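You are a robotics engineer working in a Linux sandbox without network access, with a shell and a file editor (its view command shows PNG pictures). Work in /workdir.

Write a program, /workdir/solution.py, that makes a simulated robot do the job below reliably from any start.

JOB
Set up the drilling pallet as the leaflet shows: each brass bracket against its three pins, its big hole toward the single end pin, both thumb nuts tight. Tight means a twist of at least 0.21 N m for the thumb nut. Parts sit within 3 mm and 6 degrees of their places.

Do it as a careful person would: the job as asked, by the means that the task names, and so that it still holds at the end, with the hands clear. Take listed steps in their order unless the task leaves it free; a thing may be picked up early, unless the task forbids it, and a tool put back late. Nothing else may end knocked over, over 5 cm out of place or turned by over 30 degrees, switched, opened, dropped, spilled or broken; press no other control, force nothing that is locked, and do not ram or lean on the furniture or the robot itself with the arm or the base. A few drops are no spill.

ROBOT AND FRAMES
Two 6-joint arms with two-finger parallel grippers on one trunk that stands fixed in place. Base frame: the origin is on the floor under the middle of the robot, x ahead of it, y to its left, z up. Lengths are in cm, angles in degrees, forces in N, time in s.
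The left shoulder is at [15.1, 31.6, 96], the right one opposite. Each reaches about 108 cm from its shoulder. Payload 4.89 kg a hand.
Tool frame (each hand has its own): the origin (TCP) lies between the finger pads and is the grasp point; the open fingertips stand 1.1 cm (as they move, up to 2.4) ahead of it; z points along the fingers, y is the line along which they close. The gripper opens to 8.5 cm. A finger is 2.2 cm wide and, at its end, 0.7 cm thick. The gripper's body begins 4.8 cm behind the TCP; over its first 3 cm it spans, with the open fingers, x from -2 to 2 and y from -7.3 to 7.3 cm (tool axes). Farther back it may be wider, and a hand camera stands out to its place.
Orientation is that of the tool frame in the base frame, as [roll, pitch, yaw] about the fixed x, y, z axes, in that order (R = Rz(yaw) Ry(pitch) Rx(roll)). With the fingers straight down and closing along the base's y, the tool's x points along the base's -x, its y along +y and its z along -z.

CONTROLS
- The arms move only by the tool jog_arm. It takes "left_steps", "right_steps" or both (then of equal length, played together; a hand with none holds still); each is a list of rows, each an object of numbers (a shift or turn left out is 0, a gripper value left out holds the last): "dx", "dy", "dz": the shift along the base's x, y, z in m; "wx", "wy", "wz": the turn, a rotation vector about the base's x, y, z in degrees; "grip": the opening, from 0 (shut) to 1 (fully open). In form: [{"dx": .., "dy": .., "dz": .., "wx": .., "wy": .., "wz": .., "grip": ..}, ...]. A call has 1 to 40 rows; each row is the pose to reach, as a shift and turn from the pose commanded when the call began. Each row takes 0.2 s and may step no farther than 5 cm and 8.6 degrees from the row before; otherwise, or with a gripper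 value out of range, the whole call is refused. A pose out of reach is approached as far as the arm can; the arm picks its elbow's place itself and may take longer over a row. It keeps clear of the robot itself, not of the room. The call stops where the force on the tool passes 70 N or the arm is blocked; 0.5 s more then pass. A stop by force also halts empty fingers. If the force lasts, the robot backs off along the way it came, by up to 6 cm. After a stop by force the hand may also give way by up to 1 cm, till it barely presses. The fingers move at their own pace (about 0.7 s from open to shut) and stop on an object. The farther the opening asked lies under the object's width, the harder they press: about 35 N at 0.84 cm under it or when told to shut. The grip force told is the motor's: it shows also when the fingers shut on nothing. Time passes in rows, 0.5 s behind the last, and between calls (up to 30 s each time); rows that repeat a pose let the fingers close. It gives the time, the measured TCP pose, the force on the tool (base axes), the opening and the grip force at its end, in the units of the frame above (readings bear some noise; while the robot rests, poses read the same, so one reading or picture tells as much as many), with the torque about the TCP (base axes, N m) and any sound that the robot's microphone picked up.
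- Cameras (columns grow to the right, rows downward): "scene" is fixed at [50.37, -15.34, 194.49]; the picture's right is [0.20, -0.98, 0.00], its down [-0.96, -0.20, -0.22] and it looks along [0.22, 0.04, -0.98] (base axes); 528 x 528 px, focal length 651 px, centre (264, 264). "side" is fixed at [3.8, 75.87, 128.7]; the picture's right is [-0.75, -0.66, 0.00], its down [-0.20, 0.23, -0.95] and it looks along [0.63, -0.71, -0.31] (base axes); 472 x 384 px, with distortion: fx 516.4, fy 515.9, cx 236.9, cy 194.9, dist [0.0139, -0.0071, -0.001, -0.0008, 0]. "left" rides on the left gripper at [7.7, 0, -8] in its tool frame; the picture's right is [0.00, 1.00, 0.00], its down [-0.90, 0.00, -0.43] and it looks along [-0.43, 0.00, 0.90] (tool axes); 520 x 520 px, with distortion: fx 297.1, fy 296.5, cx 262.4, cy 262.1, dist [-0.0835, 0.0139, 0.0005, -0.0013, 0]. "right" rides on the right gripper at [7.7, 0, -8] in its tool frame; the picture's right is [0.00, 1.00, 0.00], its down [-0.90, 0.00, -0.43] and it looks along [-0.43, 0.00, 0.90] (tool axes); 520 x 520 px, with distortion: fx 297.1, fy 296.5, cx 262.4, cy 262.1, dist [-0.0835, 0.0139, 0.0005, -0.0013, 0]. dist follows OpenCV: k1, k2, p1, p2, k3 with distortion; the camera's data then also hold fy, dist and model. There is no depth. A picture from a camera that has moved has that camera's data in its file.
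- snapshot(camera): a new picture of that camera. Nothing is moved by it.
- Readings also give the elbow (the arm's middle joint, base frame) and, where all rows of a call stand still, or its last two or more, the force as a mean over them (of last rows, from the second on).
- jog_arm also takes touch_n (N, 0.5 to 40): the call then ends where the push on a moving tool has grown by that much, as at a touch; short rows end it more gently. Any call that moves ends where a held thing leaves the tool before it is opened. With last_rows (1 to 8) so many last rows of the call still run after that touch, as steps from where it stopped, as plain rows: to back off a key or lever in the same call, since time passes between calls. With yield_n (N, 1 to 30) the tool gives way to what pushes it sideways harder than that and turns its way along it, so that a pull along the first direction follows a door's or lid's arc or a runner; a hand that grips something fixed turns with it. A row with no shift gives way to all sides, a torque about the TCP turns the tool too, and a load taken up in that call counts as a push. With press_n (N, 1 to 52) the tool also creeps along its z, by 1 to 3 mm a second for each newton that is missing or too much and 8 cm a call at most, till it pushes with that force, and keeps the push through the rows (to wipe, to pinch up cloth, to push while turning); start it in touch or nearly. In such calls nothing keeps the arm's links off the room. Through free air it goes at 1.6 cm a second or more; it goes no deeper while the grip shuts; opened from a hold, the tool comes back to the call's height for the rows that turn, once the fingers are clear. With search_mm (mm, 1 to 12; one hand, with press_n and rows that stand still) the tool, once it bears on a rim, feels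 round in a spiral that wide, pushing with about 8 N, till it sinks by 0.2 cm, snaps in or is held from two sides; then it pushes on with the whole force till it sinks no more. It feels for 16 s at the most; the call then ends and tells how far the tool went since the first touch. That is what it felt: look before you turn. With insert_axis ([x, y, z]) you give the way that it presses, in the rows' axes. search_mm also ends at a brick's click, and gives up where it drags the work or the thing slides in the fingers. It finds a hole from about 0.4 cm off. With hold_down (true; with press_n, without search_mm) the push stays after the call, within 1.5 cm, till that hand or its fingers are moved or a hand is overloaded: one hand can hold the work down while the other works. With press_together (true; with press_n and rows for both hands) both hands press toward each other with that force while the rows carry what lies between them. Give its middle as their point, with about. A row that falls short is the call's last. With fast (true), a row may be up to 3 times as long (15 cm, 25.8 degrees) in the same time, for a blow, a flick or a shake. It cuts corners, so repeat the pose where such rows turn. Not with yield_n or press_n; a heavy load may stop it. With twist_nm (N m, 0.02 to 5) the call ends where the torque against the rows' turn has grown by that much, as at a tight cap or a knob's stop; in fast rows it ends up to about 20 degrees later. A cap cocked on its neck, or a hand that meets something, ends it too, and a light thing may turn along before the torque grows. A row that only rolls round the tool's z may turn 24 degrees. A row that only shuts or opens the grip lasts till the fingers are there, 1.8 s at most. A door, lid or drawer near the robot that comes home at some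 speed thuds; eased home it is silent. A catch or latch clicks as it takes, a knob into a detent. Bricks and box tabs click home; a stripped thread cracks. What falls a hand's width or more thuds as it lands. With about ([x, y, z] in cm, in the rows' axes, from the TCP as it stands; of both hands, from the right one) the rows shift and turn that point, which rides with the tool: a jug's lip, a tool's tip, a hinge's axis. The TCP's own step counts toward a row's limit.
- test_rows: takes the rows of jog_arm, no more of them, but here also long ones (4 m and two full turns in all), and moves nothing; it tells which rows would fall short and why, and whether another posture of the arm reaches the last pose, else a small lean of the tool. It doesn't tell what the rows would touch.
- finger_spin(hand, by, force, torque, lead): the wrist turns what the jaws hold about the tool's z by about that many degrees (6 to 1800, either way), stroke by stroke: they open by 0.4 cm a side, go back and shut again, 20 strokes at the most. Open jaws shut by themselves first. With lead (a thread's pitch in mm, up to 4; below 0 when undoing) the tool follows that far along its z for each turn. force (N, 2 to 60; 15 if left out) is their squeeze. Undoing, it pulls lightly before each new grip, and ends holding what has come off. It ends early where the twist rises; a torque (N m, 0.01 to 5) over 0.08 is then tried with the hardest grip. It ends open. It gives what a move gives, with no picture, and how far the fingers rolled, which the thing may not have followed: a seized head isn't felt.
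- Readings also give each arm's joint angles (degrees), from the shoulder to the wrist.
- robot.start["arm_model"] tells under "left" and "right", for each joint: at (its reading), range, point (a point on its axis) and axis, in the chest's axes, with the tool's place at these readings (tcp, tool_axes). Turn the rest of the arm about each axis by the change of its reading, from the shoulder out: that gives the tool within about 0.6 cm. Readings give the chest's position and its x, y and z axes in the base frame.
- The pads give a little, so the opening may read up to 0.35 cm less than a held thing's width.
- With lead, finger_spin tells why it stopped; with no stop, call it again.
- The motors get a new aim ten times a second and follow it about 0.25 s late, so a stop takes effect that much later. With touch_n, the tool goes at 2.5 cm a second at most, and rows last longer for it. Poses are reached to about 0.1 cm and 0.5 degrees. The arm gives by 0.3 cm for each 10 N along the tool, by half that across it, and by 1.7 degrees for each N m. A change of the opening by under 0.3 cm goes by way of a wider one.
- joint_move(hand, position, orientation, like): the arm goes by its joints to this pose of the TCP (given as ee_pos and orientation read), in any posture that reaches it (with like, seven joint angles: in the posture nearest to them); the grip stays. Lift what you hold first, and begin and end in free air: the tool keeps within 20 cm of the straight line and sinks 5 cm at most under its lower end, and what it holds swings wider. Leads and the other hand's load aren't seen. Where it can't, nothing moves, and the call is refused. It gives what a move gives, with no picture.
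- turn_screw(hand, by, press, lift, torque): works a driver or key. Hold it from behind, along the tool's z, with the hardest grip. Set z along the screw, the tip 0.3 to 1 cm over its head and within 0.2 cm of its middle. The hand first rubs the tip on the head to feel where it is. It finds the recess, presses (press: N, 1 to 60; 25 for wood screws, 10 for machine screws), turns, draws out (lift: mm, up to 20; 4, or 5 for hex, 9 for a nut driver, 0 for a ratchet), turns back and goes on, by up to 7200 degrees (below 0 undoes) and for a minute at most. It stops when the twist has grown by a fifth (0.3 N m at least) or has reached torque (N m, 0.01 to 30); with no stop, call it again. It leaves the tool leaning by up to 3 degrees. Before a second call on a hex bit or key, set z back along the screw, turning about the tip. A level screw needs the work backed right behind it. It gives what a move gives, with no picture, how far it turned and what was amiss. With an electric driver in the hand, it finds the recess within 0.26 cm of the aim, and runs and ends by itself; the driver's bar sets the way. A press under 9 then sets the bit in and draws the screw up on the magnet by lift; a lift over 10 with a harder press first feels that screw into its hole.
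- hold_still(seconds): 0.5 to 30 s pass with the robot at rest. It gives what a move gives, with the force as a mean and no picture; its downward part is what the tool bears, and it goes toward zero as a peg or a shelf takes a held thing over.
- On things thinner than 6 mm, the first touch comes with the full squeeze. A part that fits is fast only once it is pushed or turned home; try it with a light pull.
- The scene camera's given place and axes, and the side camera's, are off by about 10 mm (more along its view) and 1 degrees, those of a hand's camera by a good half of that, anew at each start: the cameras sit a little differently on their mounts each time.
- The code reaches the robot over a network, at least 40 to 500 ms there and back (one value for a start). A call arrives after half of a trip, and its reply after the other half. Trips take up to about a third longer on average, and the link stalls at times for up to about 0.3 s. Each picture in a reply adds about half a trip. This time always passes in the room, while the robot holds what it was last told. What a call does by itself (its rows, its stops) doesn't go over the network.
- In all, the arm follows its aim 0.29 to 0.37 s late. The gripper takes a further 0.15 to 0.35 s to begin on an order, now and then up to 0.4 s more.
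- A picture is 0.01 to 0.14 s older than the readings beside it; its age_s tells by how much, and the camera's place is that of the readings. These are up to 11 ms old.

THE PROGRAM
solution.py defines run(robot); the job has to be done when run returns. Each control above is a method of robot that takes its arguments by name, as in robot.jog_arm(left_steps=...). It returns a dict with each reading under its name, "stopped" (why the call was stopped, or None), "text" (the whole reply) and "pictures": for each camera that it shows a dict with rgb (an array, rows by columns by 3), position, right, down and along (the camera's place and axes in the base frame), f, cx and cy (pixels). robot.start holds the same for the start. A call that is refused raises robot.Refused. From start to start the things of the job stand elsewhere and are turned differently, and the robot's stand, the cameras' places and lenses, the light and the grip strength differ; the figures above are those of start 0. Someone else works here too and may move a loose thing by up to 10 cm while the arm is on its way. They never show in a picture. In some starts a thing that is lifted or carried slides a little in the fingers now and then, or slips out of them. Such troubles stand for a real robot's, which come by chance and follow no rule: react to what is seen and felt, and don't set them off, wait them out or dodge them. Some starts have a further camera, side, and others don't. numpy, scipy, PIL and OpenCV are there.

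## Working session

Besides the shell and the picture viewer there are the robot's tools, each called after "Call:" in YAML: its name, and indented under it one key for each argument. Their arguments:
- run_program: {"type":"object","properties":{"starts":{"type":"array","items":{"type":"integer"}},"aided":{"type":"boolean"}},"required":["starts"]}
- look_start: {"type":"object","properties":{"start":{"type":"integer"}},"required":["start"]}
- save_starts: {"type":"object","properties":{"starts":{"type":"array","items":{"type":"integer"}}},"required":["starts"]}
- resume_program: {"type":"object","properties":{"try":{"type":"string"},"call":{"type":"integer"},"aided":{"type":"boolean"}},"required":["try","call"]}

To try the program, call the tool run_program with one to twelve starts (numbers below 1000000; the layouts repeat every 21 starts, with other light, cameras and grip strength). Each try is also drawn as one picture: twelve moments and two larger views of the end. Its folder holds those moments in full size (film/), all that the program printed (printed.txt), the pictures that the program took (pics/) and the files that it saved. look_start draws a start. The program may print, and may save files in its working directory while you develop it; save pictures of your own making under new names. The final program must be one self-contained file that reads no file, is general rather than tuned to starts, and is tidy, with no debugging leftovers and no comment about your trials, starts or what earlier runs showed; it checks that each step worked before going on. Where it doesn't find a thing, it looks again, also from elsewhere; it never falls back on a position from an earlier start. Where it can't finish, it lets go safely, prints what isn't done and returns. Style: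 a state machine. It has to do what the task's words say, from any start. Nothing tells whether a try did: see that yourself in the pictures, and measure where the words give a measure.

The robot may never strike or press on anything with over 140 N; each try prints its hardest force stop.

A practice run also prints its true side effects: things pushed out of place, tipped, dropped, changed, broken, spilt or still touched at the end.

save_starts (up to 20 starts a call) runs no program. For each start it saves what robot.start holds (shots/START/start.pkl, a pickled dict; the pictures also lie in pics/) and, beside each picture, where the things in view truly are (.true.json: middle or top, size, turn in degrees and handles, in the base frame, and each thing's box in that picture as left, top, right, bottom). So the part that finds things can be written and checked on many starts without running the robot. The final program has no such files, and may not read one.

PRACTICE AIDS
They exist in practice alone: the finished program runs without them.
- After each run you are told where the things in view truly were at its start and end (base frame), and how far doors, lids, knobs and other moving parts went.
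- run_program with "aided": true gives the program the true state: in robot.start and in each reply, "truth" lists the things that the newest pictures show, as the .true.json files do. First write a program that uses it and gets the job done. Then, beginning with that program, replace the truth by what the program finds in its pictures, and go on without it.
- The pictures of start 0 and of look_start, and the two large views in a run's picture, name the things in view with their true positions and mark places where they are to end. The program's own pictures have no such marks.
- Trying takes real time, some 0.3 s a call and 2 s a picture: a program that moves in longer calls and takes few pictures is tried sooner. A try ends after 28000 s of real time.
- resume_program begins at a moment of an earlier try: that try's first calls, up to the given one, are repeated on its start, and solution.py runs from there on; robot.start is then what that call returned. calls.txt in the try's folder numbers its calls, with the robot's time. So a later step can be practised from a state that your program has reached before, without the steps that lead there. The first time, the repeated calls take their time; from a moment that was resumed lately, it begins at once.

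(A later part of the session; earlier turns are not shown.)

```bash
                if sum(seat.kind is kind for seat in self.open_seats) > sum(part.kind is kind for part in self.parts)]

    def inland(self, point):
        """How far a point lies inside the bench's edge."""
        return cv2.pointPolygonTest(self.outline[:, :2].astype(np.float32), point[:2].tolist(), True)

    def over_pallet(self, part):
        corners = placed(inv(self.pallet) @ part.pose, part.kind.shape.corners)
        return np.all(abs(corners) < (*PALLET.corners.max(0)[:2], np.inf), axis=1).any()

    def sits(self, seat, pose):
        return min(apart(seat.kind.shape, pose @ twin, self.pallet @ seat.place) for twin in seat.kind.twins) < IN_PLACE

    def note(self, kind, pose):
        """Records a part that was found."""
        part = Part(kind, pose)
        seats = [seat for seat in self.open_seats if seat.kind is kind is not NUTS and self.sits(seat, pose)]
        if seats:
            seats[0].filled = True
        else:
            self.parts.append(part)
        self.clutter = [spot for spot in self.clutter
                        if spot.large or norm(spot.middle - part.middle) > kind.shape.radius + 2]

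    # ---- the rack

    def sockets(self):
        """The kinds and poses of the parts that the rack can hold."""
        return ([(PINS, self.rack @ shift(x, y, 0.4)) for x, y in RACK_HOLES]
                + [(WASHERS, self.rack @ shift(x, y, 2.6)) for x, y in RACK_PEGS])

    def find_rack(self, view):
        fit = found_slab(view, RACK, "blue", self.level)
        if fit.score < 0.3:
            raise Trouble("the rack is not to be seen")
        ways = [fit.pose, fit.pose @ turn(180 * Z)]
        if self.rack is None:
            rings = np.vstack([circle((x, y, 3.0), 0.8)[0] for x, y in RACK_PEGS])
            self.rack = min(ways, key=lambda way: sampled(view.grey, view.project(placed(way, rings))).mean())
        pose = min(ways, key=lambda way: norm((way - self.rack)[:3, 0]))
        if not self.rack_known or apart(RACK, pose, self.rack) > 1.0:
            self.rack, self.rack_known = pose, False
            self.parts = [part for part in self.parts if not part.racked]

    def read_rack(self, view):
        """Notes, from a close and slanting view, where the rack stands and what it holds."""
        fit = found_near([view], RACK, self.rack, 1.5, range(-4, 5, 2))
        if fit.score < 0.4:
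            raise Trouble("the rack is not where it was seen")
        self.rack, self.rack_known = fit.pose, True
        for kind, pose in self.sockets():
            fit = refined([view], kind.shape, pose, 0.05 * SLIDING, self.around(pose[:3, 3]))
            trace("socket", kind.name, fit)
            if fit.edges > 0.42 and fit.colour > 0.22:
                self.parts.append(Part(kind, fit.pose, racked=True))

    # ---- things that lie on the bench

    def survey(self, view):
        """Brings the loose things up to date from a picture of the whole bench."""
        self.leaflet = found_leaflet(view, self.middle)
        self.find_rack(view)
        odd = view.tints["bench"] < 0.5
        wood = ndimage.binary_opening(~odd, disc(0.6 * view.scale(self.middle)))
        self.outline = view.on_level(cv2.convexHull(max(blobs(wood), key=cv2.contourArea)), self.level)
        self.parts = [part for part in self.parts
                      if part.racked or odd[view.covered_by(part.kind.shape, part.pose)].mean() > 0.5]
        spots = self.unexplained(view)
        self.spots = [spot for spot in spots
                      if not spot.large and all(norm(spot.middle - old.middle) > 1 for old in self.clutter)]
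        self.clutter = [spot for spot in spots if spot not in self.spots]
        grid = self.middle + lattice((-16, -32, 0), (16, 32, 0), 16).reshape(-1, 3)
        self.areas = self.stations + [placed(self.rack, RACK.middle)] + [
            place for place in sorted(grid, key=lambda place: norm(place - self.middle))[1:] if self.inland(place) > -4]

    def unexplained(self, view):
        """The spots of a view that no known thing accounts for."""
        scale = view.scale(self.middle)
        odd = (view.tints["bench"] < 0.5) & ndimage.binary_erosion(view.silhouette([self.outline]), disc(3))
        for shape, pose in self.things() + [(kind.shape, pose) for kind, pose in self.sockets()]:
            odd &= ~view.covered_by(shape, pose, {LEAFLET: 1.2, PALLET: 0.25}.get(shape, 0.5) * scale)
        odd = ndimage.binary_opening(odd, np.ones((max(3, int(0.5 * scale)),) * 2))
        spots, cluttered = [], np.zeros_like(odd)
        for blob in sorted(blobs(ndimage.binary_dilation(odd)), key=cv2.contourArea, reverse=True):
            spot = Spot(view.eye, view.on_level(cv2.convexHull(blob), self.level))
            length = max(cv2.minAreaRect(spot.outline[:, :2].astype(np.float32))[1])
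            spot.large = length > 19 or norm(spot.middle - self.middle) > 47 or cluttered[tuple(blob.T[::-1])].any()
            if spot.large:
                cluttered |= view.silhouette([spot.outline], 0.6 * scale)
            if spot.large or cv2.contourArea(blob) > 0.7 * scale ** 2 and self.inland(spot.middle) > 0:
                spots.append(spot)
        return spots

    def guess(self, spot, views, tumbled):
        """The kind and the fit of the missing part that most likely lies flat at a spot."""
        blockers = self.around(spot.middle)
        found = [(None, Fit(shift()))]
        for kind in self.missing() if views else []:
            for rest in kind.rests if tumbled else [UPRIGHT]:
                middles = spot.places(resting_height(kind.shape, rest), search_pitch(kind.shape))
                found += [(kind, searched(views, kind.shape, stances(kind, rest, 10), middles, SLIDING, blockers)[0])]
        return max(found, key=lambda guess: guess[1].score)

    def free_place(self, part):
        """A clear place on the bench, handy for both arms, where a part can be set down."""
        relief = self.relief(without=part)
        clear = ndimage.distance_transform_edt(relief.maps[0] < self.level + 0.1) * relief.PITCH
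        places = self.middle + lattice((-25, -35, 0), (0, 45, 0), 1.0).reshape(-1, 3)
        room = np.minimum(clear[tuple(relief.cells(places).T)], [self.inland(place) - 3 for place in places])
        costs = (-np.minimum(room, part.kind.shape.radius + 4) + 0.08 * norm(places[:, :2] - (72, -5), axis=1)
                 + 0.02 * norm(places - part.middle, axis=1))
        return places[costs.argmin()]

    # ---- parts that have fallen on or against something

    def stray(self, kind, area, views):
        """The best fit of a part that lies anyhow in an area."""
        shape, things = kind.shape, self.around(area, reach=2 * AREA_HALF)
        views, relief = [view.without(things) for view in views], Relief(area, self.level, things)
        fits = []
        for middle, attitude in self.leads(kind, area, coarse_views(views, shape, area), relief):
            middles = middle + lattice((-0.9, -0.9, -1.2), (0.9, 0.9, 1.2), 0.15).reshape(-1, 3)
            blockers = self.around(middle)
            for fit in searched(views, shape, leanings(kind, attitude), middles, TUMBLING, blockers):
                skin = placed(fit.pose, shape.skin)
                sunk = np.any([skin[:, 2] < self.level - 0.25]
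                              + [other.contains(placed(inv(pose), skin), 0.25) for other, pose in blockers], axis=0)
                if sunk.mean() < 0.08 and relief.room(fit.pose[None], shape.skin, 0.3)[0] < 0.4:
                    fits.append(fit)
            if best_of(fits).score > 0.75:
                break
        return best_of(fits)

    def leads(self, kind, area, views, relief):
        """The likeliest places and attitudes of a part in an area, roughly."""
        found, half = [], np.array([TILE_HALF, TILE_HALF, 1.0])
        for tile in area + lattice(-2 * half, 2 * half, 2 * TILE_HALF)[:, :, 0].reshape(-1, 3):
            middles = lattice(tile - half, tile + half, 0.2).reshape(-1, 3)
            highest = relief.heights(middles, kind.shape.radius / 2) + 1.7
            for height in np.arange(self.level + 1.1, min(highest.max() + 1, self.level + 10), 2.1):
                slab = middles + (height - tile[2]) * Z
                for rest in kind.rests:
                    attitudes = stances(kind, rest, 15)
                    scores = matches(views, kind.shape, attitudes, slab) * (slab[:, 2] < highest)
                    row, column = np.unravel_index(scores.argmax(), scores.shape)
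                    found.append((scores.max(), slab[column], attitudes[row]))
        leads = []
        for _, middle, attitude in sorted(found, key=lambda lead: -lead[0]):
            if all(norm(middle - place) + norm(attitude - other) > 1.2 for place, other in leads):
                leads.append((middle, attitude))
        return leads[:8]


EOF
cat > ../src/f_job.py <<'EOF'
# ---------------------------------------------------------------- the job

USUAL_BENCH_HEIGHT = 75
TIGHT, PROOF = 0.36, 0.27  # N m: the twist that the nuts are given, and the one that they must then stand
MOST_TROUBLES = 8  # in a row, with no seat filled between them
MOST_SPINS = 6


class Job:
    """Each state is a method that does one step, checks it, and returns the next state."""

    def __init__(self, robot):
        self.robot = robot
        self.arms = [Arm(robot, "right"), Arm(robot, "left")]
        self.arm = self.arms[0]
        self.bench = self.scene_pose = None
        self.views = []
        self.part = self.seat = self.carry = None
        self.held = None  # the pose of the part in the tool's frame
        self.failed = []  # the poses of the tool in which a grasp did not work
        self.troubles = self.spins = 0

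    # ---- helpers

    def overview(self):
        view = View(self.robot.snapshot(camera="scene")["pictures"]["scene"])
        if self.scene_pose is not None:
            view.pose = self.scene_pose
        return view

    def park(self, arm):
        if norm((arm.pose - arm.home)[:3, 3]) > 1:
            relief = self.bench.relief() if self.bench else Relief(arm.home[:3, 3], USUAL_BENCH_HEIGHT, [])
            arm.travel(arm.home, relief)

    def use(self, arm):
        """Makes way for an arm to work."""
        for other in self.arms:
            if other is not arm:
                self.park(other)
        self.arm = arm
        if not arm.calibrated:
            self.calibrate(arm)

    def calibrate(self, arm):
        """Looks at the pallet's bushes from several sides, to learn how the hand's camera sits
        and where the pallet is."""
        bench, shots = self.bench, []
        relief, pallet = bench.relief(), bench.pallet

        def wish(poses, toward):
            if not shots:
                return slant(toward) / 30
            gaps = [norm((poses - tool)[:, :3, :3] * (1, 0, 2.5), axis=(1, 2)) for _, tool, _ in shots]
            return -1.5 * np.min(gaps, axis=0) + ramp(slant(toward), 40, 55)

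        for distance in (36, 26, 26, 26, 26):
            arm.travel(viewpoint(arm, relief, pallet[:3, 3], distance, wish)[1], relief, FULL_OPENING)
            view = arm.look()
            bushes = bush_pixels(view, pallet, 2.5 if shots else 7)
            if len(bushes) >= (1 if shots else 4):
                shots.append((view, arm.pose, bushes))
                arm.mount, pallet, _ = adjusted(shots, arm.mount, pallet)
        shots = [(view, tool, bush_pixels(view, pallet, 1) or bushes) for view, tool, bushes in shots]
        if len(shots) < 4:
            raise Trouble("the pallet's bushes are not to be seen")
        arm.mount, pallet, error = adjusted(shots, arm.mount, pallet)
        trace("calibrated", arm.side, [len(s[2]) for s in shots], error, pallet)
        if error > 0.5:
            raise Trouble("the views of the pallet disagree")
        if any(other.calibrated for other in self.arms):
            arm.bias = (bench.pallet - pallet)[:3, 3]
        else:
            bench.pallet = pallet
        for view, tool, _ in shots:
            view.pose = shift(*arm.bias) @ tool @ arm.mount
            self.views.append(view)
        arm.calibrated = True

    def look_at(self, place, distance, wish, without=None):
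        """Takes a close view of a place with the hand that is best able to, if either is."""
        relief = self.bench.relief(without)
        choices = {arm: viewpoint(arm, relief, place, distance, wish) for arm in self.arms}
        arm = min(self.arms, key=lambda arm: choices[arm][0] + (arm is not self.arm))
        if np.isinf(choices[arm][0]):
            return []
        self.use(arm)
        arm.travel(choices[arm][1], self.bench.relief(), FULL_OPENING)
        self.views = self.views[-11:] + [arm.look()]
        return self.views[-1:]

    def look_again(self, place, views, distance=23, without=None):
        """Takes a view of a place from another side than the given views."""
        def wish(poses, toward):
            likeness = [toward @ unit(view.eye - place) for view in views]
            return abs(slant(toward) - 28) / 15 + 6 * np.max(likeness, axis=0) if views else slant(toward) / 15

        return self.look_at(place, distance, wish, without)

    def views_of(self, place, half):
        """The nearest of the recent views that show a place and its surroundings."""
        points = place + lattice((-half, -half, -1), (half, half, 2), 3).reshape(-1, 3)
        good = [view for view in self.views if view.shows(view.project(points)).mean() > 0.9
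                and slant(unit(view.eye - place)) < 55 and norm(view.eye - place) < 42]
        return sorted(good, key=lambda view: norm(view.eye - place))[:3]

    def views_round(self, area):
        """Close views of an area from above and from two sides."""
        views = [view for view in self.views if norm(placed(view.pose, 25 * Z) - area) < 3][:3]
        for _ in range(3 - len(views)):
            views += self.look_again(area, views, 25)
        return views

    def holding(self):
        return self.held is not None and abs(self.arm.opening - self.carry.width) < 0.4

    def height(self):
        """How far the held part is above where it is to be left, unless it has slid."""
        return (self.arm.pose @ self.held - self.carry.end)[2, 3]

    def guided(self):
        """Whether the held part is stopped to both sides, as it is in a hole."""
        arm = self.arm
        middle = arm.pose
        stopped = all(arm.slide(way * middle[:3, 1], 0.08, touch_n=3) for way in (0.4, -0.6))
        arm.jog([middle] * 2)
        return stopped

    def seat_fit(self, seat, views):
        """How a part is seen to lie in or near a seat."""
        pose = self.bench.pallet @ seat.place
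        return found_near(views, seat.kind.shape, pose, 0.3, blockers=self.bench.around(pose[:3, 3], without=seat))

    def let_go(self):
        self.arm.grip(self.arm.opening + OPEN_TO_LEAVE)
        self.held = None
        self.arm.slide(HOVER * Z)

    # ---- states: finding things

    def find_pallet(self):
        for arm in self.arms:
            self.park(arm)
            arm.calibrated, arm.bias = False, np.zeros(3)
        view = self.overview()
        fit = found_slab(view, PALLET, "white", USUAL_BENCH_HEIGHT + PALLET_HEIGHT)
        if fit.score < 0.3:
            raise Trouble("the pallet is not to be seen")
        self.bench = Bench(fit.pose)
        self.bench.survey(view)
        for arm in self.arms:
            self.use(arm)
        view.pose = self.scene_pose = aligned(view, fit.pose, self.bench.pallet)
        self.bench.clutter = []
        self.bench.survey(view)
        return self.take_stock

    def survey(self):
        for arm in self.arms:
            self.park(arm)
        self.views = []
        self.bench.survey(self.overview())
        return self.take_stock

    def take_stock(self):
        """Decides what has yet to be looked at before the next part can be moved."""
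        bench = self.bench
        if not bench.rack_known:
            return self.read_rack
        if bench.missing() and bench.spots:
            return self.identify
        bench.clutter, bench.spots = bench.clutter + bench.spots, []
        if not bench.pallet_known:
            return self.inspect
        return self.search if bench.missing() and bench.areas else self.choose

    def read_rack(self):
        bench = self.bench
        views = self.look_at(placed(bench.rack, RACK.middle), 25,
                             lambda poses, toward: abs(slant(toward) - 30) / 5 + 5 * abs(toward @ bench.rack[:3, 0]))
        if not views:
            raise Trouble("the rack is out of reach")
        bench.read_rack(views[0])
        return self.take_stock

    def identify(self):
        """Finds out what lies at one of the spots, from as many sides as that takes."""
        bench = self.bench
        spot = min(bench.spots, key=lambda spot: (-spot.looks, norm(spot.middle - bench.middle)))
        views = self.views_of(spot.middle, 3)
        tumbled = self.part is not None or spot.looks > 1
        kind, fit = bench.guess(spot, views if len(views) > tumbled else [], tumbled)
        sure = fit.score > SURE
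        if sure and kind is BRACKETS:
            other = refined(views, BRACKET, fit.pose @ turn(180 * Z), SLIDING, bench.around(spot.middle))
            fit, other = sorted([fit, other], key=lambda way: -way.holes)
            sure = fit.holes > other.holes + 0.25
        trace("spot", spot.middle, len(views), kind, fit)
        if sure:
            bench.spots.remove(spot)
            bench.note(kind, fit.pose)
        elif spot.looks == 3:
            bench.spots.remove(spot)
            bench.clutter.append(spot)
            bench.areas.insert(0, spot.middle)
        elif fit.score > SURE:
            self.look_at(spot.middle, 22, lambda poses, toward: 6 * ramp(abs(toward @ fit.pose[:3, 1]), 0.65, 0), spot)
        else:
            self.look_again(spot.middle, views, 22 if views else 28, spot)
        spot.looks += 1
        return self.take_stock

    def inspect(self):
        """Looks whether a part has fallen into its seat, or a bracket has been knocked from its own."""
        bench = self.bench
        due = [seat for seat in bench.open_seats if seat.kind is bench.open_seats[0].kind is not NUTS]
        doubtful = [seat for seat in bench.seats if seat.kind is BRACKETS and seat.filled
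                    or seat in due and seat.kind in bench.missing()]
        for seat in doubtful:
            station = min(bench.stations, key=lambda place: norm(place - (bench.pallet @ seat.place)[:3, 3]))
            views = self.views_round(station)
            fit = self.seat_fit(seat, views[1:] or views)
            trace("inspected", seat.kind, seat.filled, fit, apart(seat.kind.shape, fit.pose, bench.pallet @ seat.place))
            seat.filled = fit.score > 0.45 and bench.sits(seat, fit.pose)
        bench.pallet_known = True
        return self.take_stock

    def search(self):
        """Searches the next area for missing parts, however they may lie."""
        bench = self.bench
        area = bench.areas.pop(0)
        views = self.views_round(area)
        for kind in bench.missing() if len(views) > 1 else []:
            fit = bench.stray(kind, area, views)
            trace("stray", area, kind, fit, placed(fit.pose, kind.shape.middle))
            if fit.score > SURE:
                bench.note(kind, fit.pose)
                bench.areas.insert(0, area)
                break
        return self.take_stock

    # ---- states: moving a part

    def choose(self):
        """Picks the next seat in the leaflet's order, a part for it and the way to carry it. What
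        has fallen on the pallet is first put on the bench."""
        bench = self.bench
        if not bench.open_seats:
            return self.finish
        kind = bench.open_seats[0].kind
        seats = sorted((seat for seat in bench.open_seats if seat.kind is kind),
                       key=lambda seat: (bench.pallet @ seat.place)[1, 3])
        parts = sorted((part for part in bench.parts if part.kind is kind), key=lambda part: (part.racked, part.middle[1]))
        fallen = [(part, None) for part in bench.parts if not part.racked and not lies_flat(part, bench.level)]
        for self.part, self.seat in fallen + list(product(parts, seats)):
            self.carry = next_carry(self.arms, bench.relief(without=self.part), self.part.kind, self.part.pose,
                                    self.seat and bench.pallet @ self.seat.place, bench.free_place(self.part), self.failed)
            if self.carry.arm:
                trace("CARRY", self.part.kind, self.carry.arm.side, self.carry.cost, self.carry.seats, self.carry.width, self.part.pose, self.carry.end, "tool", self.carry.start @ self.carry.grasp, self.carry.end @ self.carry.grasp)
                return self.approach
        raise Trouble(f"no {kind.name} can be {'grasped' if parts else 'found'}")

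    def approach(self):
        """Goes over the part and looks where exactly it lies."""
        part, carry = self.part, self.carry
        just_seen = self.troubles and self.views_of(part.middle, 1)
        self.use(carry.arm)
        self.views = []
        self.arm.travel(shift(z=HOVER) @ carry.start @ carry.grasp, self.bench.relief(), carry.width + OPEN_TO_TAKE)
        self.bench.parts.remove(part)
        fit = found_near([self.arm.look()], part.kind.shape, carry.start, 0.5, blockers=self.bench.around(part.middle))
        trace("aim", fit, apart(part.kind.shape, fit.pose, carry.start))
        if fit.edges > SURE:
            carry.start = fit.pose
        elif not just_seen:
            raise Trouble(f"the {part.kind.name} is not where it was")
        return self.take

    def take(self):
        """Lines the fingers up just over the part, lowers them round it and shuts them."""
        arm, carry, kind = self.arm, self.carry, self.part.kind
        target = carry.start @ carry.grasp
        self.failed.append(target)
        fingers = placed(target, hand(carry.width, carry.width)[0].corners)
        depth = placed(carry.start, kind.shape.corners)[:, 2].max() - fingers[:, 2].min()
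        for goal, sag in ((shift(z=depth + 0.4) @ target, 0.3), (target, 0.12)):
            if arm.sink(goal):
                break
            arm.settle(goal, slack=min(0.15, (FULL_OPENING - carry.width) / 5), sag=sag)
        if (arm.pose - target)[2, 3] > 0.3:
            raise Trouble(f"the fingers met something beside the {kind.name}")
        error = inv(target) @ arm.pose
        arm.grip(0)
        self.held = inv(carry.grasp @ shift(*error[:3, 3] * (1, 0, 1)) @ turn(turn_of(error) * Y))
        if not self.holding():
            raise Trouble(f"the fingers missed the {kind.name}")
        self.failed.pop()
        return self.bring

    def bring(self):
        """Carries the part over its place."""
        arm, carry, kind = self.arm, self.carry, self.part.kind
        relief, target = self.bench.relief(), carry.end @ inv(self.held)
        room = relief.hand_room(target[None], carry.width, carry.width, 1.5)[0]
        over = shift(z=CARRY_HEIGHT + max(kind.entry * carry.seats, -room)) @ target
        arm.travel(over, relief, load=placed(self.held, kind.shape.skin[::3]))
        if not self.holding():
            raise Trouble(f"the {kind.name} slipped")
        return self.insert if carry.seats else self.set_down

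    def set_down(self):
        """Leaves the part on the bench and looks how it lies."""
        arm, carry, kind = self.arm, self.carry, self.part.kind
        arm.sink(shift(z=-0.6) @ carry.end @ inv(self.held))
        self.let_go()
        self.views = [arm.look()]
        fit = found_near(self.views, kind.shape, carry.end, 0.5, blockers=self.bench.around(carry.end[:3, 3]))
        trace("set down", fit, apart(kind.shape, fit.pose, carry.end))
        if self.seat is None or fit.score < SURE:
            return self.survey
        self.bench.note(kind, fit.pose)
        return self.choose

    def insert(self):
        """Lowers the part into its seat, feeling for the way in where it catches. A part that has
        slid in the fingers comes to rest with the hand that much higher."""
        arm, carry, kind = self.arm, self.carry, self.part.kind
        aside = shift(-0.2, -0.2) if kind is BRACKETS else shift()
        over = shift(z=kind.entry + 0.3) @ carry.end @ aside @ inv(self.held)
        if arm.sink(over):
            over[2, 3] = arm.pose[2, 3] + 0.4
            arm.jog([over] * 2)
        arm.settle(over, self.held[:3, 3], 0.07)
        trace("over", (arm.pose @ self.held - carry.end)[:3, 3])
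        arm.slide(-(self.height() + 0.3) * Z, 0.3, touch_n=TOUCH)
        trace("in", (arm.pose @ self.held - carry.end)[:3, 3])
        if not self.holding():
            raise Trouble(f"the {kind.name} slipped")
        if kind is NUTS:
            self.spins = 0
            return self.tighten
        if kind is BRACKETS:
            return self.push_home
        if self.height() > max(0.5, kind.entry - 0.9):
            arm.jog([arm.pose] * 3, search_mm=4, **PRESS_DOWN)
            trace("SEARCHED", (arm.pose @ self.held - carry.end)[:3, 3])
        if self.height() > 0.5 and kind in (BLOCKS, STRAPS):
            arm.jog([arm.pose @ self.held @ turn(angle * Z) @ inv(self.held)
                     for angle in 4 * np.sin(np.radians(range(0, 361, 15)))], **PRESS_DOWN)
            arm.slide(-(self.height() + 0.3) * Z, 0.3, touch_n=3)
            trace("WIGGLED", (arm.pose @ self.held - carry.end)[:3, 3])
        if self.holding() and (self.height() < 0.6 or kind in (PINS, POSTS) and self.guided()):
            return self.release
        raise Trouble(f"the {kind.name} does not go in")

    def push_home(self):
        """Slides the bracket against the two side pins, then against the end pin."""
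        for axis in (1, 0):
            stopped = self.arm.slide(0.7 * self.carry.end[:3, axis], 0.08, touch_n=3)
            trace("pushed", (inv(self.carry.end) @ self.arm.pose @ self.held)[:3, 3])
            if not stopped:
                raise Trouble("the bracket does not meet its pins")
        return self.release

    def tighten(self):
        """Runs the nut down by some turns, until it takes the twist and stands a second try."""
        arm = self.arm
        self.spins += 1
        arm.jog([arm.pose] * 3, press_n=5)
        arm.spin(900, TIGHT)
        trace("spun", self.height())
        if arm.reply["stopped"] and arm.spin(90, PROOF):
            return self.gauge_nut
        arm.settle(shift(z=np.clip(self.height(), 0.25, NUTS.entry)) @ self.carry.end @ self.carry.grasp, slack=0.1)
        arm.grip(0)
        if not self.holding():
            raise Trouble("the thumb nut has come off")
        return self.tighten if self.spins < MOST_SPINS else self.unscrew

    def gauge_nut(self):
        """Feels with the fingertips whether the tight nut is down on its washer."""
        arm, top = self.arm, NUT.corners[:, 2].max()
        arm.slide(3 * Z)
        arm.grip(0.5)
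        tips = placed(self.carry.end, top * Z)
        target = shift(*tips) @ attitude_of(arm.pose) @ shift(z=-tip_ahead(0.5))
        touched = arm.sink(shift(z=-0.4) @ target)
        proud = (arm.pose - target)[2, 3]
        trace("gauged", touched, proud)
        if not touched:
            raise Trouble("the thumb nut has come off")
        return self.release if proud < 0.35 else self.unscrew

    def unscrew(self):
        """Takes a nut that binds or will not run down off its stud again."""
        arm = self.arm
        arm.slide(Z)
        arm.grip(self.carry.width + 1.5)
        arm.sink(shift(z=0.4) @ self.carry.end @ self.carry.grasp)
        for _ in range(2):
            if not self.holding():
                arm.spin(-1800, 2 * TIGHT)
        raise Trouble("the thumb nut does not run down")

    def release(self):
        """Lets go, backs off and looks whether the part lies in its seat."""
        seat = self.seat
        self.let_go()
        views = [self.arm.look()]
        fit = self.seat_fit(seat, views)
        if fit.score < SURE or not self.bench.sits(seat, fit.pose):
            fit = self.seat_fit(seat, views + self.look_again(fit.pose[:3, 3], views))
        trace("left", fit, apart(seat.kind.shape, fit.pose, self.bench.pallet @ seat.place))
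        if fit.score < 0.45 or not self.bench.sits(seat, fit.pose):
            raise Trouble(f"the {seat.kind.name} is not in its place")
        seat.filled, self.troubles, self.failed = True, 0, []
        return self.choose

    # ---- states: after a trouble, and the end

    def recover(self):
        """Frees the hand, and has the bench looked over anew."""
        arm, bench = self.arm, self.bench
        self.troubles += 1
        if self.troubles > MOST_TROUBLES:
            return self.finish if self.troubles < MOST_TROUBLES + 3 else self.report
        if self.scene_pose is None:
            return self.find_pallet
        bench.pallet_known = False
        bench.rack_known &= not {PINS, WASHERS} & set(bench.missing())
        if not self.holding():
            self.let_go()
            return self.survey
        arm.slide(3 * Z, 0.5)
        self.seat, self.carry.seats = None, False
        self.carry.end = put_down_pose(arm, bench.relief(), self.part.kind.shape, self.held, bench.free_place(self.part))
        return self.bring

    def finish(self):
        if self.holding():
            self.arm.sink(shift(z=self.bench.level - self.arm.pose[2, 3]) @ self.arm.pose)
        if self.held is not None:
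            self.let_go()
        for arm in self.arms:
            self.park(arm)
        return self.report

    def report(self):
        if self.bench is None:
            print("Not done: the pallet was not found.")
        elif self.bench.open_seats:
            print("Not done:", ", ".join(seat.kind.name for seat in self.bench.open_seats))
        else:
            print("Done: the pallet is set up and both thumb nuts are tight.")


def run(robot):
    job = Job(robot)
    state = job.find_pallet
    while state:
        try:
            state = state()
        except (Trouble, robot.Refused) as trouble:
            print(f"Trouble: {trouble}")
            state = job.recover
EOF
python3 - <<'EOF'
from ed import *
sub('c','(3.0 if load is None else 1.2)','(3.0 if load is None else CARRY_HEIGHT)')
sub('c','TOUCH = 6\n','CARRY_HEIGHT = 1.8\nTOUCH = 6\nPRESS_DOWN = {"press_n": 8, "insert_axis": [0, 0, -1]}\n')
sub('c','''raise Trouble(f"the {self.side} arm was stopped on its way")''','''raise Trouble(f"the {self.side} arm was {self.reply['stopped'].split(';')[0]}")''')
sub('c','''rises = steps(0, max((self.pose - target)[2, 3], 0.1), 0.5)[::-1]''','''height = max((self.pose - target)[2, 3], 0.1)
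        rises = steps(0, height, max(0.5, height / 30))[::-1]''')
between('e','    def over_pallet','    def sits','')
sub('e','''@dataclass(eq=False)
class Seat:''','''def lies_flat(part, level):
    return any(rest[2, :3] @ (part.pose @ twin)[2, :3] > 0.99999
               and abs(part.middle[2] - level - resting_height(part.kind.shape, rest)) < 0.01
               for rest in part.kind.rests for twin in part.kind.twins)


@dataclass(eq=False)
class Seat:''')
between('d','def next_carry','@lru_cache(maxsize=None)\ndef view_att','''def lying_at(shape, attitude, place):
    """The pose of a shape that lies in this attitude at a place on the bench."""
    return shift(*(place + resting_height(shape, attitude) * Z)) @ attitude @ shift(*-shape.middle)


def next_carry(arms, relief, kind, pose, seat, place, failed):
    """The first carry on a part's way to its seat, or else to the free place. Where no one grasp
    serves for both ends, the way leads over the free place, to change the hand or the grasp or to
    turn the part over. Poses of the tool in which a grasp has failed are shunned."""
    def access(where, *limits, **options):
        return {arm: Access(arm, relief, kind, where, *limits, **options) for arm in arms}

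    def stops_for(rests):
        return [access(lying_at(kind.shape, stance, place)) for rest in rests for stance in stances(kind, rest, 30)]

    def onward(start, goals):
        return cheapest(best_carry(kind, start, goal, cost) for cost, goal in goals)

    start, stops = access(pose, failed=failed), []
    if seat is None:
        return onward(start, [(SET_DOWN_COST * (rest is not UPRIGHT), stop)
                              for rest in kind.rests for stop in stops_for([rest])])
    goals = [(0.0, access(shift(z=kind.drop) @ seat, OPEN_TO_LEAVE, 10 if kind is NUTS else STEEPEST))]
    best = onward(start, goals)
    if best.arm:
        best.end, best.seats = shift(z=-kind.drop) @ best.end, True
    for rests in (kind.rests[:1], kind.rests[1:], []):
        if best.cost < min([cost for cost, _ in goals], default=np.inf) + SET_DOWN_COST:
            break
        stops += stops_for(rests)
        goals = [(onward(stop, goals).cost + SET_DOWN_COST, stop) for stop in stops]
        goals = [(cost, stop) for cost, stop in goals if cost < np.inf]
        stops = [stop for stop in stops if all(stop is not goal for _, goal in goals)]
        best = cheapest([best, onward(start, goals)])
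    return best


def put_down_pose(arm, relief, shape, held, place):
    """The pose in which a part, as it is held, is most easily put down at a place."""
    attitude = attitude_of(arm.pose @ held)
    poses = np.array([lying_at(shape, turn(yaw * Z) @ attitude, place) for yaw in range(0, 360, 15)])
    tools = poses @ inv(held)
    costs = (np.minimum(arm.strain(tools, relief.level, HOVER), 99) + norm(tools - arm.pose, axis=(1, 2)) / 10
             + 5 * (relief.hand_room(tools, arm.opening, arm.opening + OPEN_TO_LEAVE, 0.6) < -0.5))
    return poses[costs.argmin()]


''')
EOF
grep -n "fallen\|lies_flat" ../src/*.py
```

```text
../src/e_bench.py:29:def lies_flat(part, level):
../src/e_bench.py:225:    # ---- parts that have fallen on or against something
../src/f_job.py:214:        """Looks whether a part has fallen into its seat, or a bracket has been knocked from its own."""
../src/f_job.py:246:        has fallen on the pallet is first put on the bench."""
../src/f_job.py:254:        fallen = [(part, None) for part in bench.parts if not part.racked and not lies_flat(part, bench.level)]
../src/f_job.py:255:        for self.part, self.seat in fallen + list(product(parts, seats)):
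```

```bash
cd /workdir && ls -la . src dev && wc -l src/*.py && cat src/a_geometry.py
```

```text
.:
total 120
drwxr-xr-x  9 agent agent  4096 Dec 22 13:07 .
drwxr-xr-x 22 root  root   4096 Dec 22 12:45 ..
drwxr-xr-x  2 agent agent  4096 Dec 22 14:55 dev
drwxr-xr-x  2 agent agent  4096 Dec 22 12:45 pics
drwxr-xr-x 20 agent agent  4096 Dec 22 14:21 runs
drwxr-xr-x 42 agent agent  4096 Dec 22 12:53 shots
-rw-r--r--  1 agent agent 80314 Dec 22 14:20 solution.py
drwxr-xr-x  2 agent agent  4096 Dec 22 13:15 src
drwxr-xr-x  3 agent agent  4096 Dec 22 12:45 start0
drwxr-xr-x  2 agent agent  4096 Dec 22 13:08 v

dev:
total 65280
drwxr-xr-x 2 agent agent     4096 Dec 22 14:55 .
drwxr-xr-x 9 agent agent     4096 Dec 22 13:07 ..
-rw-r--r-- 1 agent agent      663 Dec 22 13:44 aid.py
-rw-r--r-- 1 agent agent     2124 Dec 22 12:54 base0.py
-rw-r--r-- 1 agent agent      730 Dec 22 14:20 build.py
-rw-r--r-- 1 agent agent     3607 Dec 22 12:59 cal0.py
-rw-r--r-- 1 agent agent 33280301 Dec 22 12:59 cams15.pkl
-rw-r--r-- 1 agent agent      683 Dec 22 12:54 e1.py
-rw-r--r-- 1 agent agent     2173 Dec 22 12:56 e2.py
-rw-r--r-- 1 agent agent     1462 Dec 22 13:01 e3.py
-rw-r--r-- 1 agent agent     1809 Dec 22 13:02 e4.py
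-rw-r--r-- 1 agent agent      566 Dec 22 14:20 ed.py
-rw-r--r-- 1 agent agent     4253 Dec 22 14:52 hook.py
-rw-r--r-- 1 agent agent      563 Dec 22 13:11 leaf.py
-rwxr-xr-x 1 agent agent      536 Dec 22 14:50 lg
-rw-r--r-- 1 agent agent     2303 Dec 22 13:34 lib.py
-rw-r--r-- 1 agent agent 33455044 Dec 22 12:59 log15.pkl
-rw-r--r-- 1 agent agent     2066 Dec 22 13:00 meas.py
-rw-r--r-- 1 agent agent      230 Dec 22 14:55 t.py
-rw-r--r-- 1 agent agent     1021 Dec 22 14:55 t_aim.py
-rw-r--r-- 1 agent agent      862 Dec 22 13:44 t_h2.py
-rw-r--r-- 1 agent agent     1143 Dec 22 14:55 t_hand.py
-rw-r--r-- 1 agent agent     1165 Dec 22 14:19 t_pin.py
-rw-r--r-- 1 agent agent      842 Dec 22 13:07 t_scene.py
-rw-r--r-- 1 agent agent      959 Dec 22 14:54 t_seat.py
-rw-r--r-- 1 agent agent      603 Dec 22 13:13 t_survey.py
-rw-r--r-- 1 agent agent     1443 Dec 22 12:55 util.py

src:
total 112
drwxr-xr-x 2 agent agent  4096 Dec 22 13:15 .
drwxr-xr-x 9 agent agent  4096 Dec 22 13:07 ..
-rw-r--r-- 1 agent agent 12701 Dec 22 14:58 a_geometry.py
-rw-r--r-- 1 agent agent 22224 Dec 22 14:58 b_vision.py
-rw-r--r-- 1 agent agent 12211 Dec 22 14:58 c_arm.py
-rw-r--r-- 1 agent agent  9587 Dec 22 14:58 d_plan.py
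-rw-r--r-- 1 agent agent 12675 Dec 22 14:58 e_bench.py
-rw-r--r-- 1 agent agent 21390 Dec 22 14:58 f_job.py
  304 src/a_geometry.py
  451 src/b_vision.py
  245 src/c_arm.py
  192 src/d_plan.py
  264 src/e_bench.py
  465 src/f_job.py
 1921 total
"""Sets up the drilling pallet in the leaflet's order: pins, rest blocks, brackets,
heel posts, strap clamps, washers, thumb nuts.

Lengths are in cm and angles in degrees. A pose is a 4 x 4 matrix. The frame of a
part has its origin in the middle of its foot, z up and x along its length.
"""
from dataclasses import dataclass, field
from functools import cached_property, lru_cache
from itertools import product

import cv2
import numpy as np
from numpy.lib.stride_tricks import sliding_window_view
from numpy.linalg import inv, norm
from scipy import ndimage
from scipy.optimize import least_squares
from scipy.spatial import ConvexHull
from scipy.spatial.transform import Rotation, Slerp

X, Y, Z = np.eye(3)


# ---------------------------------------------------------------- poses

def shift(x=0.0, y=0.0, z=0.0):
    pose = np.eye(4)
    pose[:3, 3] = x, y, z
    return pose


def turn(vector):
    pose = np.eye(4)
    pose[:3, :3] = cv2.Rodrigues(np.radians(np.asarray(vector, float)))[0]
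    return pose


def turn_of(pose):
    return Rotation.from_matrix(pose[:3, :3]).as_rotvec(degrees=True)


def placed(pose, points):
    return np.asarray(points, float) @ pose[:3, :3].T + pose[:3, 3]


def unit(vectors):
    return vectors / np.maximum(norm(vectors, axis=-1, keepdims=True), 1e-9)


def wrapped(angle):
    return (angle + 180) % 360 - 180


def heading(vector):
    return np.degrees(np.arctan2(vector[..., 1], vector[..., 0]))


def slant(direction):
    """The angle between a unit vector and straight up."""
    return np.degrees(np.arccos(np.clip(direction[..., 2], -1, 1)))


def steps(low, high, pitch):
    return np.linspace(low, high, int(np.ceil((high - low) / pitch - 1e-9)) + 1)


def lattice(low, high, pitch):
    axes = [steps(a, b, pitch) for a, b in zip(low, high)]
    return np.stack(np.meshgrid(*axes, indexing="ij"), -1)


# ---------------------------------------------------------------- shapes

def circle(centre, radius, normal=Z, pitch=0.2):
    """Points and tangents of a circle whose normal lies along y or z."""
    angle = np.linspace(0, 2 * np.pi, max(12, int(2 * np.pi * radius / pitch)), endpoint=False)
    spokes = np.outer(np.cos(angle), X) + np.outer(np.sin(angle), np.cross(normal, X))
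    return np.asarray(centre) + radius * spokes, np.cross(normal, spokes)


def segment(start, end, pitch=0.2):
    """Points and tangents of a straight edge."""
    count = int(np.clip(norm(end - start) / pitch, 1, 30))
    along = (np.arange(count) + 0.5) / count
    return start + np.outer(along, end - start), np.tile(unit(end - start), (count, 1))


class Solid:
    """A convex body, given by its corners."""

    def __init__(self, corners):
        self.corners = np.array(corners, float)
        self.hull = ConvexHull(self.corners)
        self.planes = np.unique(self.hull.equations.round(6), axis=0)

    @cached_property
    def creases(self):
        hull, found = self.hull, []
        for face, others in enumerate(hull.neighbors):
            for other in others:
                if other > face and hull.equations[face, :3] @ hull.equations[other, :3] < 0.85:
                    ends = np.intersect1d(hull.simplices[face], hull.simplices[other])
                    found.append(segment(*self.corners[ends]))
        return found

    def edges(self, eye):
        return self.creases

    def cuts(self, eye, points, reach):
        """Which rays from the eye meet the body within reach times the way to their point."""
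        room = -(self.planes[:, :3] @ eye + self.planes[:, 3] + 0.012)
        rate = (points - eye) @ self.planes[:, :3].T + 1e-12
        when = room / rate
        enter = np.where(rate < 0, when, 0).max(1)
        return enter < np.where(rate > 0, when, reach).min(1)

    def skin(self, pitch):
        """Points spread over the surface."""
        points = lattice(self.corners.min(0), self.corners.max(0), pitch).reshape(-1, 3)
        depth = points @ self.planes[:, :3].T + self.planes[:, 3]
        face, gap = depth.argmax(1), depth.max(1)
        return (points - gap[:, None] * self.planes[face, :3])[abs(gap) < pitch / 2]


class Cylinder(Solid):
    def __init__(self, radius, foot, top, x=0.0, y=0.0):
        self.radius = radius
        self.ends = np.array([[x, y, foot], [x, y, top]])
        super().__init__(np.vstack([circle(end, radius, pitch=radius / 4)[0] for end in self.ends]))

    @cached_property
    def creases(self):
        return [circle(end, self.radius) for end in self.ends]

    def edges(self, eye):
        toward = (eye - self.ends[0]) * (1, 1, 0)
        near = self.radius / max(norm(toward), self.radius)
        toward = unit(toward) * self.radius
        aside = np.array([-toward[1], toward[0], 0]) * np.sqrt(1 - near ** 2)
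        return self.creases + [segment(*(self.ends + near * toward + s * aside)) for s in (1, -1)]

    def skin(self, pitch):
        foot, top = self.ends
        rings = [circle(foot + h * Z, self.radius, pitch=pitch * 0.7)
                 for h in steps(0, top[2] - foot[2], pitch)]
        rings += [circle(end, self.radius / 2, pitch=pitch) for end in self.ends]
        return np.vstack([ring[0] for ring in rings])


def box(xs, ys, zs):
    return Solid(list(product(xs, ys, zs)))


def both(half):
    return -half, half


class Shape:
    """Convex bodies, the mouths (centre, radius, normal) of holes in them, and a colour."""

    def __init__(self, tint, solids, holes=(), pitch=0.25):
        self.tint, self.solids, self.pitch = tint, solids, pitch
        self.holes = [(np.array(c, float), n, circle(c, r, n, 0.12)) for c, r, n in holes]
        self.corners = np.vstack([solid.corners for solid in solids])
        self.middle = (self.corners.min(0) + self.corners.max(0)) / 2
        self.radius = norm(self.corners - self.middle, axis=1).max()

    @cached_property
    def skin(self):
        return np.vstack([solid.skin(self.pitch) for solid in self.solids])

    def cuts(self, eye, points, reach=1.0):
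        return np.any([solid.cuts(eye, points, reach) for solid in self.solids], axis=0)

    def contains(self, points, depth):
        return np.any([(points @ solid.planes[:, :3].T + solid.planes[:, 3]).max(1) < -depth
                       for solid in self.solids], axis=0)

    def outline(self, eye):
        """The edges seen from the eye: points, normals across the line of sight (outward on
        the contour), and which of the points lie on the contour and which round a hole."""
        edges = [edge for solid in self.solids for edge in solid.edges(eye)]
        plain = sum(len(edge[0]) for edge in edges)
        edges += [rim for centre, normal, rim in self.holes if unit(eye - centre) @ normal > 0.25]
        points, tangents = (np.vstack(column) for column in zip(*edges))
        seen = np.flatnonzero(~self.cuts(eye, points))
        points = points[seen]
        normals = unit(np.cross(tangents[seen], points - eye))
        free = [~self.cuts(eye, points + s * 0.06 * normals, 9.0) for s in (1, -1)]
        normals[free[1]] *= -1
        return points, normals, free[0] | free[1], seen >= plain


# The pallet's frame lies in the middle of its top face, x along its length. It has two
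# like stations, half a turn apart; these are the places in the one toward +x.
PALLET_HEIGHT = 2.2
HEEL_X, STUD_X, WORK_X = 3.8, 6.8, 10.0
STUD_TOP = 6.5
PIN_HOLES = [(WORK_X, -3.925), (11.825, -2.2), (11.825, 2.2)]
BUSH_RADIUS = 0.93
BUSHES = np.array([(s * x, s * y, 0) for s in (1, -1) for x, y in PIN_HOLES + [(HEEL_X, 0)]])
PALLET = Shape(
    "grey",
    [box(both(14.5), both(6.2), (-1.45, 0)), box(both(16), both(6.5), (-PALLET_HEIGHT, -1.45))]
    + [Cylinder(0.38, 0, STUD_TOP, x) for x in both(STUD_X)]
    + [Cylinder(0.28, 0, 0.8, x, y) for x, y in product(both(WORK_X), both(2))],
    [(centre, BUSH_RADIUS, Z) for centre in BUSHES], pitch=0.45)

RACK_HOLES = list(product((-8.15, -4.35, -0.55, 3.55), both(2)))
RACK_PEGS = list(product([7.95], both(2)))
RACK = Shape("blue", [box(both(9.78), both(3.55), (0, 1.45))], pitch=0.45)
PEGS = Shape("grey", [Cylinder(r, 1.45, top, x, y)
                      for x, y in RACK_PEGS for r, top in ((0.7, 2.6), (0.38, 3.15))])

PIN = Shape("steel", [Cylinder(0.6, 0.2, 3.6), Cylinder(0.48, 0, 3.8)])
BLOCK = Shape("grey", [box(both(3), both(1.1), (0, 1.2))],
              [((x, 0, z), 0.39, n) for x in both(2) for z, n in ((1.2, Z), (0, -Z))])
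BRACKET = Shape(
    "brass",
    [box(both(3.3), both(1.2), (0, 0.7)), box(both(2.8), both(0.4), (0.7, 3.0)),
     box((1.9, 2.9), both(0.7), (3.2, 3.6)), box((-2.9, -1.9), both(0.7), (3.2, 3.6))],
    [((x, 0.4 * s, z), r, s * Y) for s in (1, -1) for x, z, r in ((1.7, 1.9, 0.75), (-1.2, 1.8, 0.28))])
POST = Shape("black", [Cylinder(0.45, 0, 1), Cylinder(0.6, 0.25, 1.4), Cylinder(1.0, 1.4, 5.5),
                       Cylinder(0.32, 5.5, 6.3)])
STRAP = Shape(
    "red",
    [Solid([(x, y, z) for y in both(1.1)
            for x, z in ((-4.1, 0), (-4.1, 1.2), (2.5, 1.2), (4.1, 0.5), (4.1, 0))])],
    [((x, 0, z), 0.47, n) for x in (0.1, -2.9) for z, n in ((1.2, Z), (0, -Z))])
WASHER = Shape("black", [Cylinder(1.15, 0, 0.4)], [((0, 0, 0.4), 0.45, Z), ((0, 0, 0), 0.45, -Z)])
NUT = Shape("steel", [Cylinder(0.85, 0, 0.85), Cylinder(1.47, 0.85, 1.8)],
            [((0, 0, 1.8), 0.43, Z), ((0, 0, 0), 0.43, -Z)])
LEAFLET = Shape("white", [Solid([(x, y, z) for y in both(21) for x, z in ((0, 0), (15, 26), (18, 0))])])


# ---------------------------------------------------------------- kinds of parts

@dataclass
class Faces:
    """Two opposite faces that the pads can pinch, as x and z spans of a frame midway between."""
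    width: float
    xs: tuple
    zs: tuple
    frame: np.ndarray = field(default_factory=shift)
    cost: float = 0.0


@dataclass(eq=False)
class Kind:
    name: str
    shape: Shape
    seats: list  # its poses in a station
    entry: float  # how far above its seat it meets the hole, dowels or stud that guide it
    drop: float  # how far above its seat it may be let go
    twins: np.ndarray  # the turns that leave it looking the same
    rests: list  # the attitudes in which it can lie, upright first
    faces: list


def twins(shape, count, flips=False):
    over = shift(*shape.middle) @ turn(180 * X) @ shift(*-shape.middle)
    return np.array([flip @ turn(360 / count * n * Z)
                     for flip in [shift(), over][:1 + flips] for n in range(count)])


UPRIGHT, ON_SIDE, ON_OTHER_SIDE, UPSIDE_DOWN = (turn(angle * X) for angle in (0, 90, -90, 180))
ON_END = turn(-90 * Y)


def flat_faces(height, xs, ys, cost):
    """The foot and the top of a part."""
    return Faces(height, xs, ys, shift(z=height / 2) @ ON_SIDE, cost)


def end_faces(length, ys, zs, cost):
    return Faces(length, ys, zs, turn(90 * Z), cost)


PINS = Kind("locating pin", PIN, [shift(x, y, -1.4) for x, y in PIN_HOLES], 1.4, -0.3,
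            twins(PIN, 24, True), [UPRIGHT, ON_SIDE],
            [Faces(1.2, both(0.3), (0.2, 3.6)), flat_faces(3.8, both(0.35), both(0.35), 2.0)])
BLOCKS = Kind("rest block", BLOCK, [shift(WORK_X) @ turn(90 * Z)], 0.8, 0.55,
              twins(BLOCK, 2, True), [UPRIGHT, ON_SIDE, ON_END],
              [Faces(2.2, both(3), (0, 1.2)), end_faces(6.0, both(1.1), (0, 1.2), 1.5),
               flat_faces(1.2, both(3), both(1.1), 1.0)])
BRACKETS = Kind("bracket", BRACKET, [shift(WORK_X + 0.05, -0.05, 1.2) @ turn(-90 * Z)], 1.2, 0.0,
                twins(BRACKET, 1), [UPRIGHT, turn(100 * X), turn(-100 * X), UPSIDE_DOWN],
                [Faces(0.8, both(2.8), (0.7, 3.0)), Faces(2.4, both(3.3), (0, 0.7), cost=2.0),
                 end_faces(6.6, both(1.2), (0, 0.7), 2.0)])
POSTS = Kind("heel post", POST, [shift(HEEL_X, 0, -1.3)], 1.3, -0.3,
             twins(POST, 24), [UPRIGHT, ON_SIDE],
             [Faces(2.0, both(0.3), (1.5, 5.4)), flat_faces(6.3, both(0.3), both(0.3), 3.0)])
STRAPS = Kind("strap clamp", STRAP, [shift(STUD_X - 0.1, 0, 4.2)], 2.3, 0.0,
              twins(STRAP, 1), [UPRIGHT, ON_SIDE, ON_OTHER_SIDE, UPSIDE_DOWN, ON_END],
              [Faces(2.2, (-4.1, 3.0), (0, 1.2)), flat_faces(1.2, (-4.1, 2.5), both(1.1), 1.0),
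               end_faces(8.2, both(1.1), (0, 0.5), 6.0)])
WASHERS = Kind("washer", WASHER, [shift(STUD_X, 0, 5.4)], 1.1, 0.5,
               twins(WASHER, 24, True), [UPRIGHT],
               [Faces(2.3, both(0.3), (0, 0.4)), flat_faces(0.4, both(0.8), both(0.8), 3.0)])
NUTS = Kind("thumb nut", NUT, [shift(STUD_X, 0, 5.8)], 0.7, 0.0,
            twins(NUT, 24), [UPRIGHT, UPSIDE_DOWN, ON_SIDE, turn(36 * X)],
            [Faces(2.94, both(0.3), (0.85, 1.8)), flat_faces(1.8, both(0.6), both(0.6), 2.0)])
LEAFLET_ORDER = [PINS, BLOCKS, BRACKETS, POSTS, STRAPS, WASHERS, NUTS]
```

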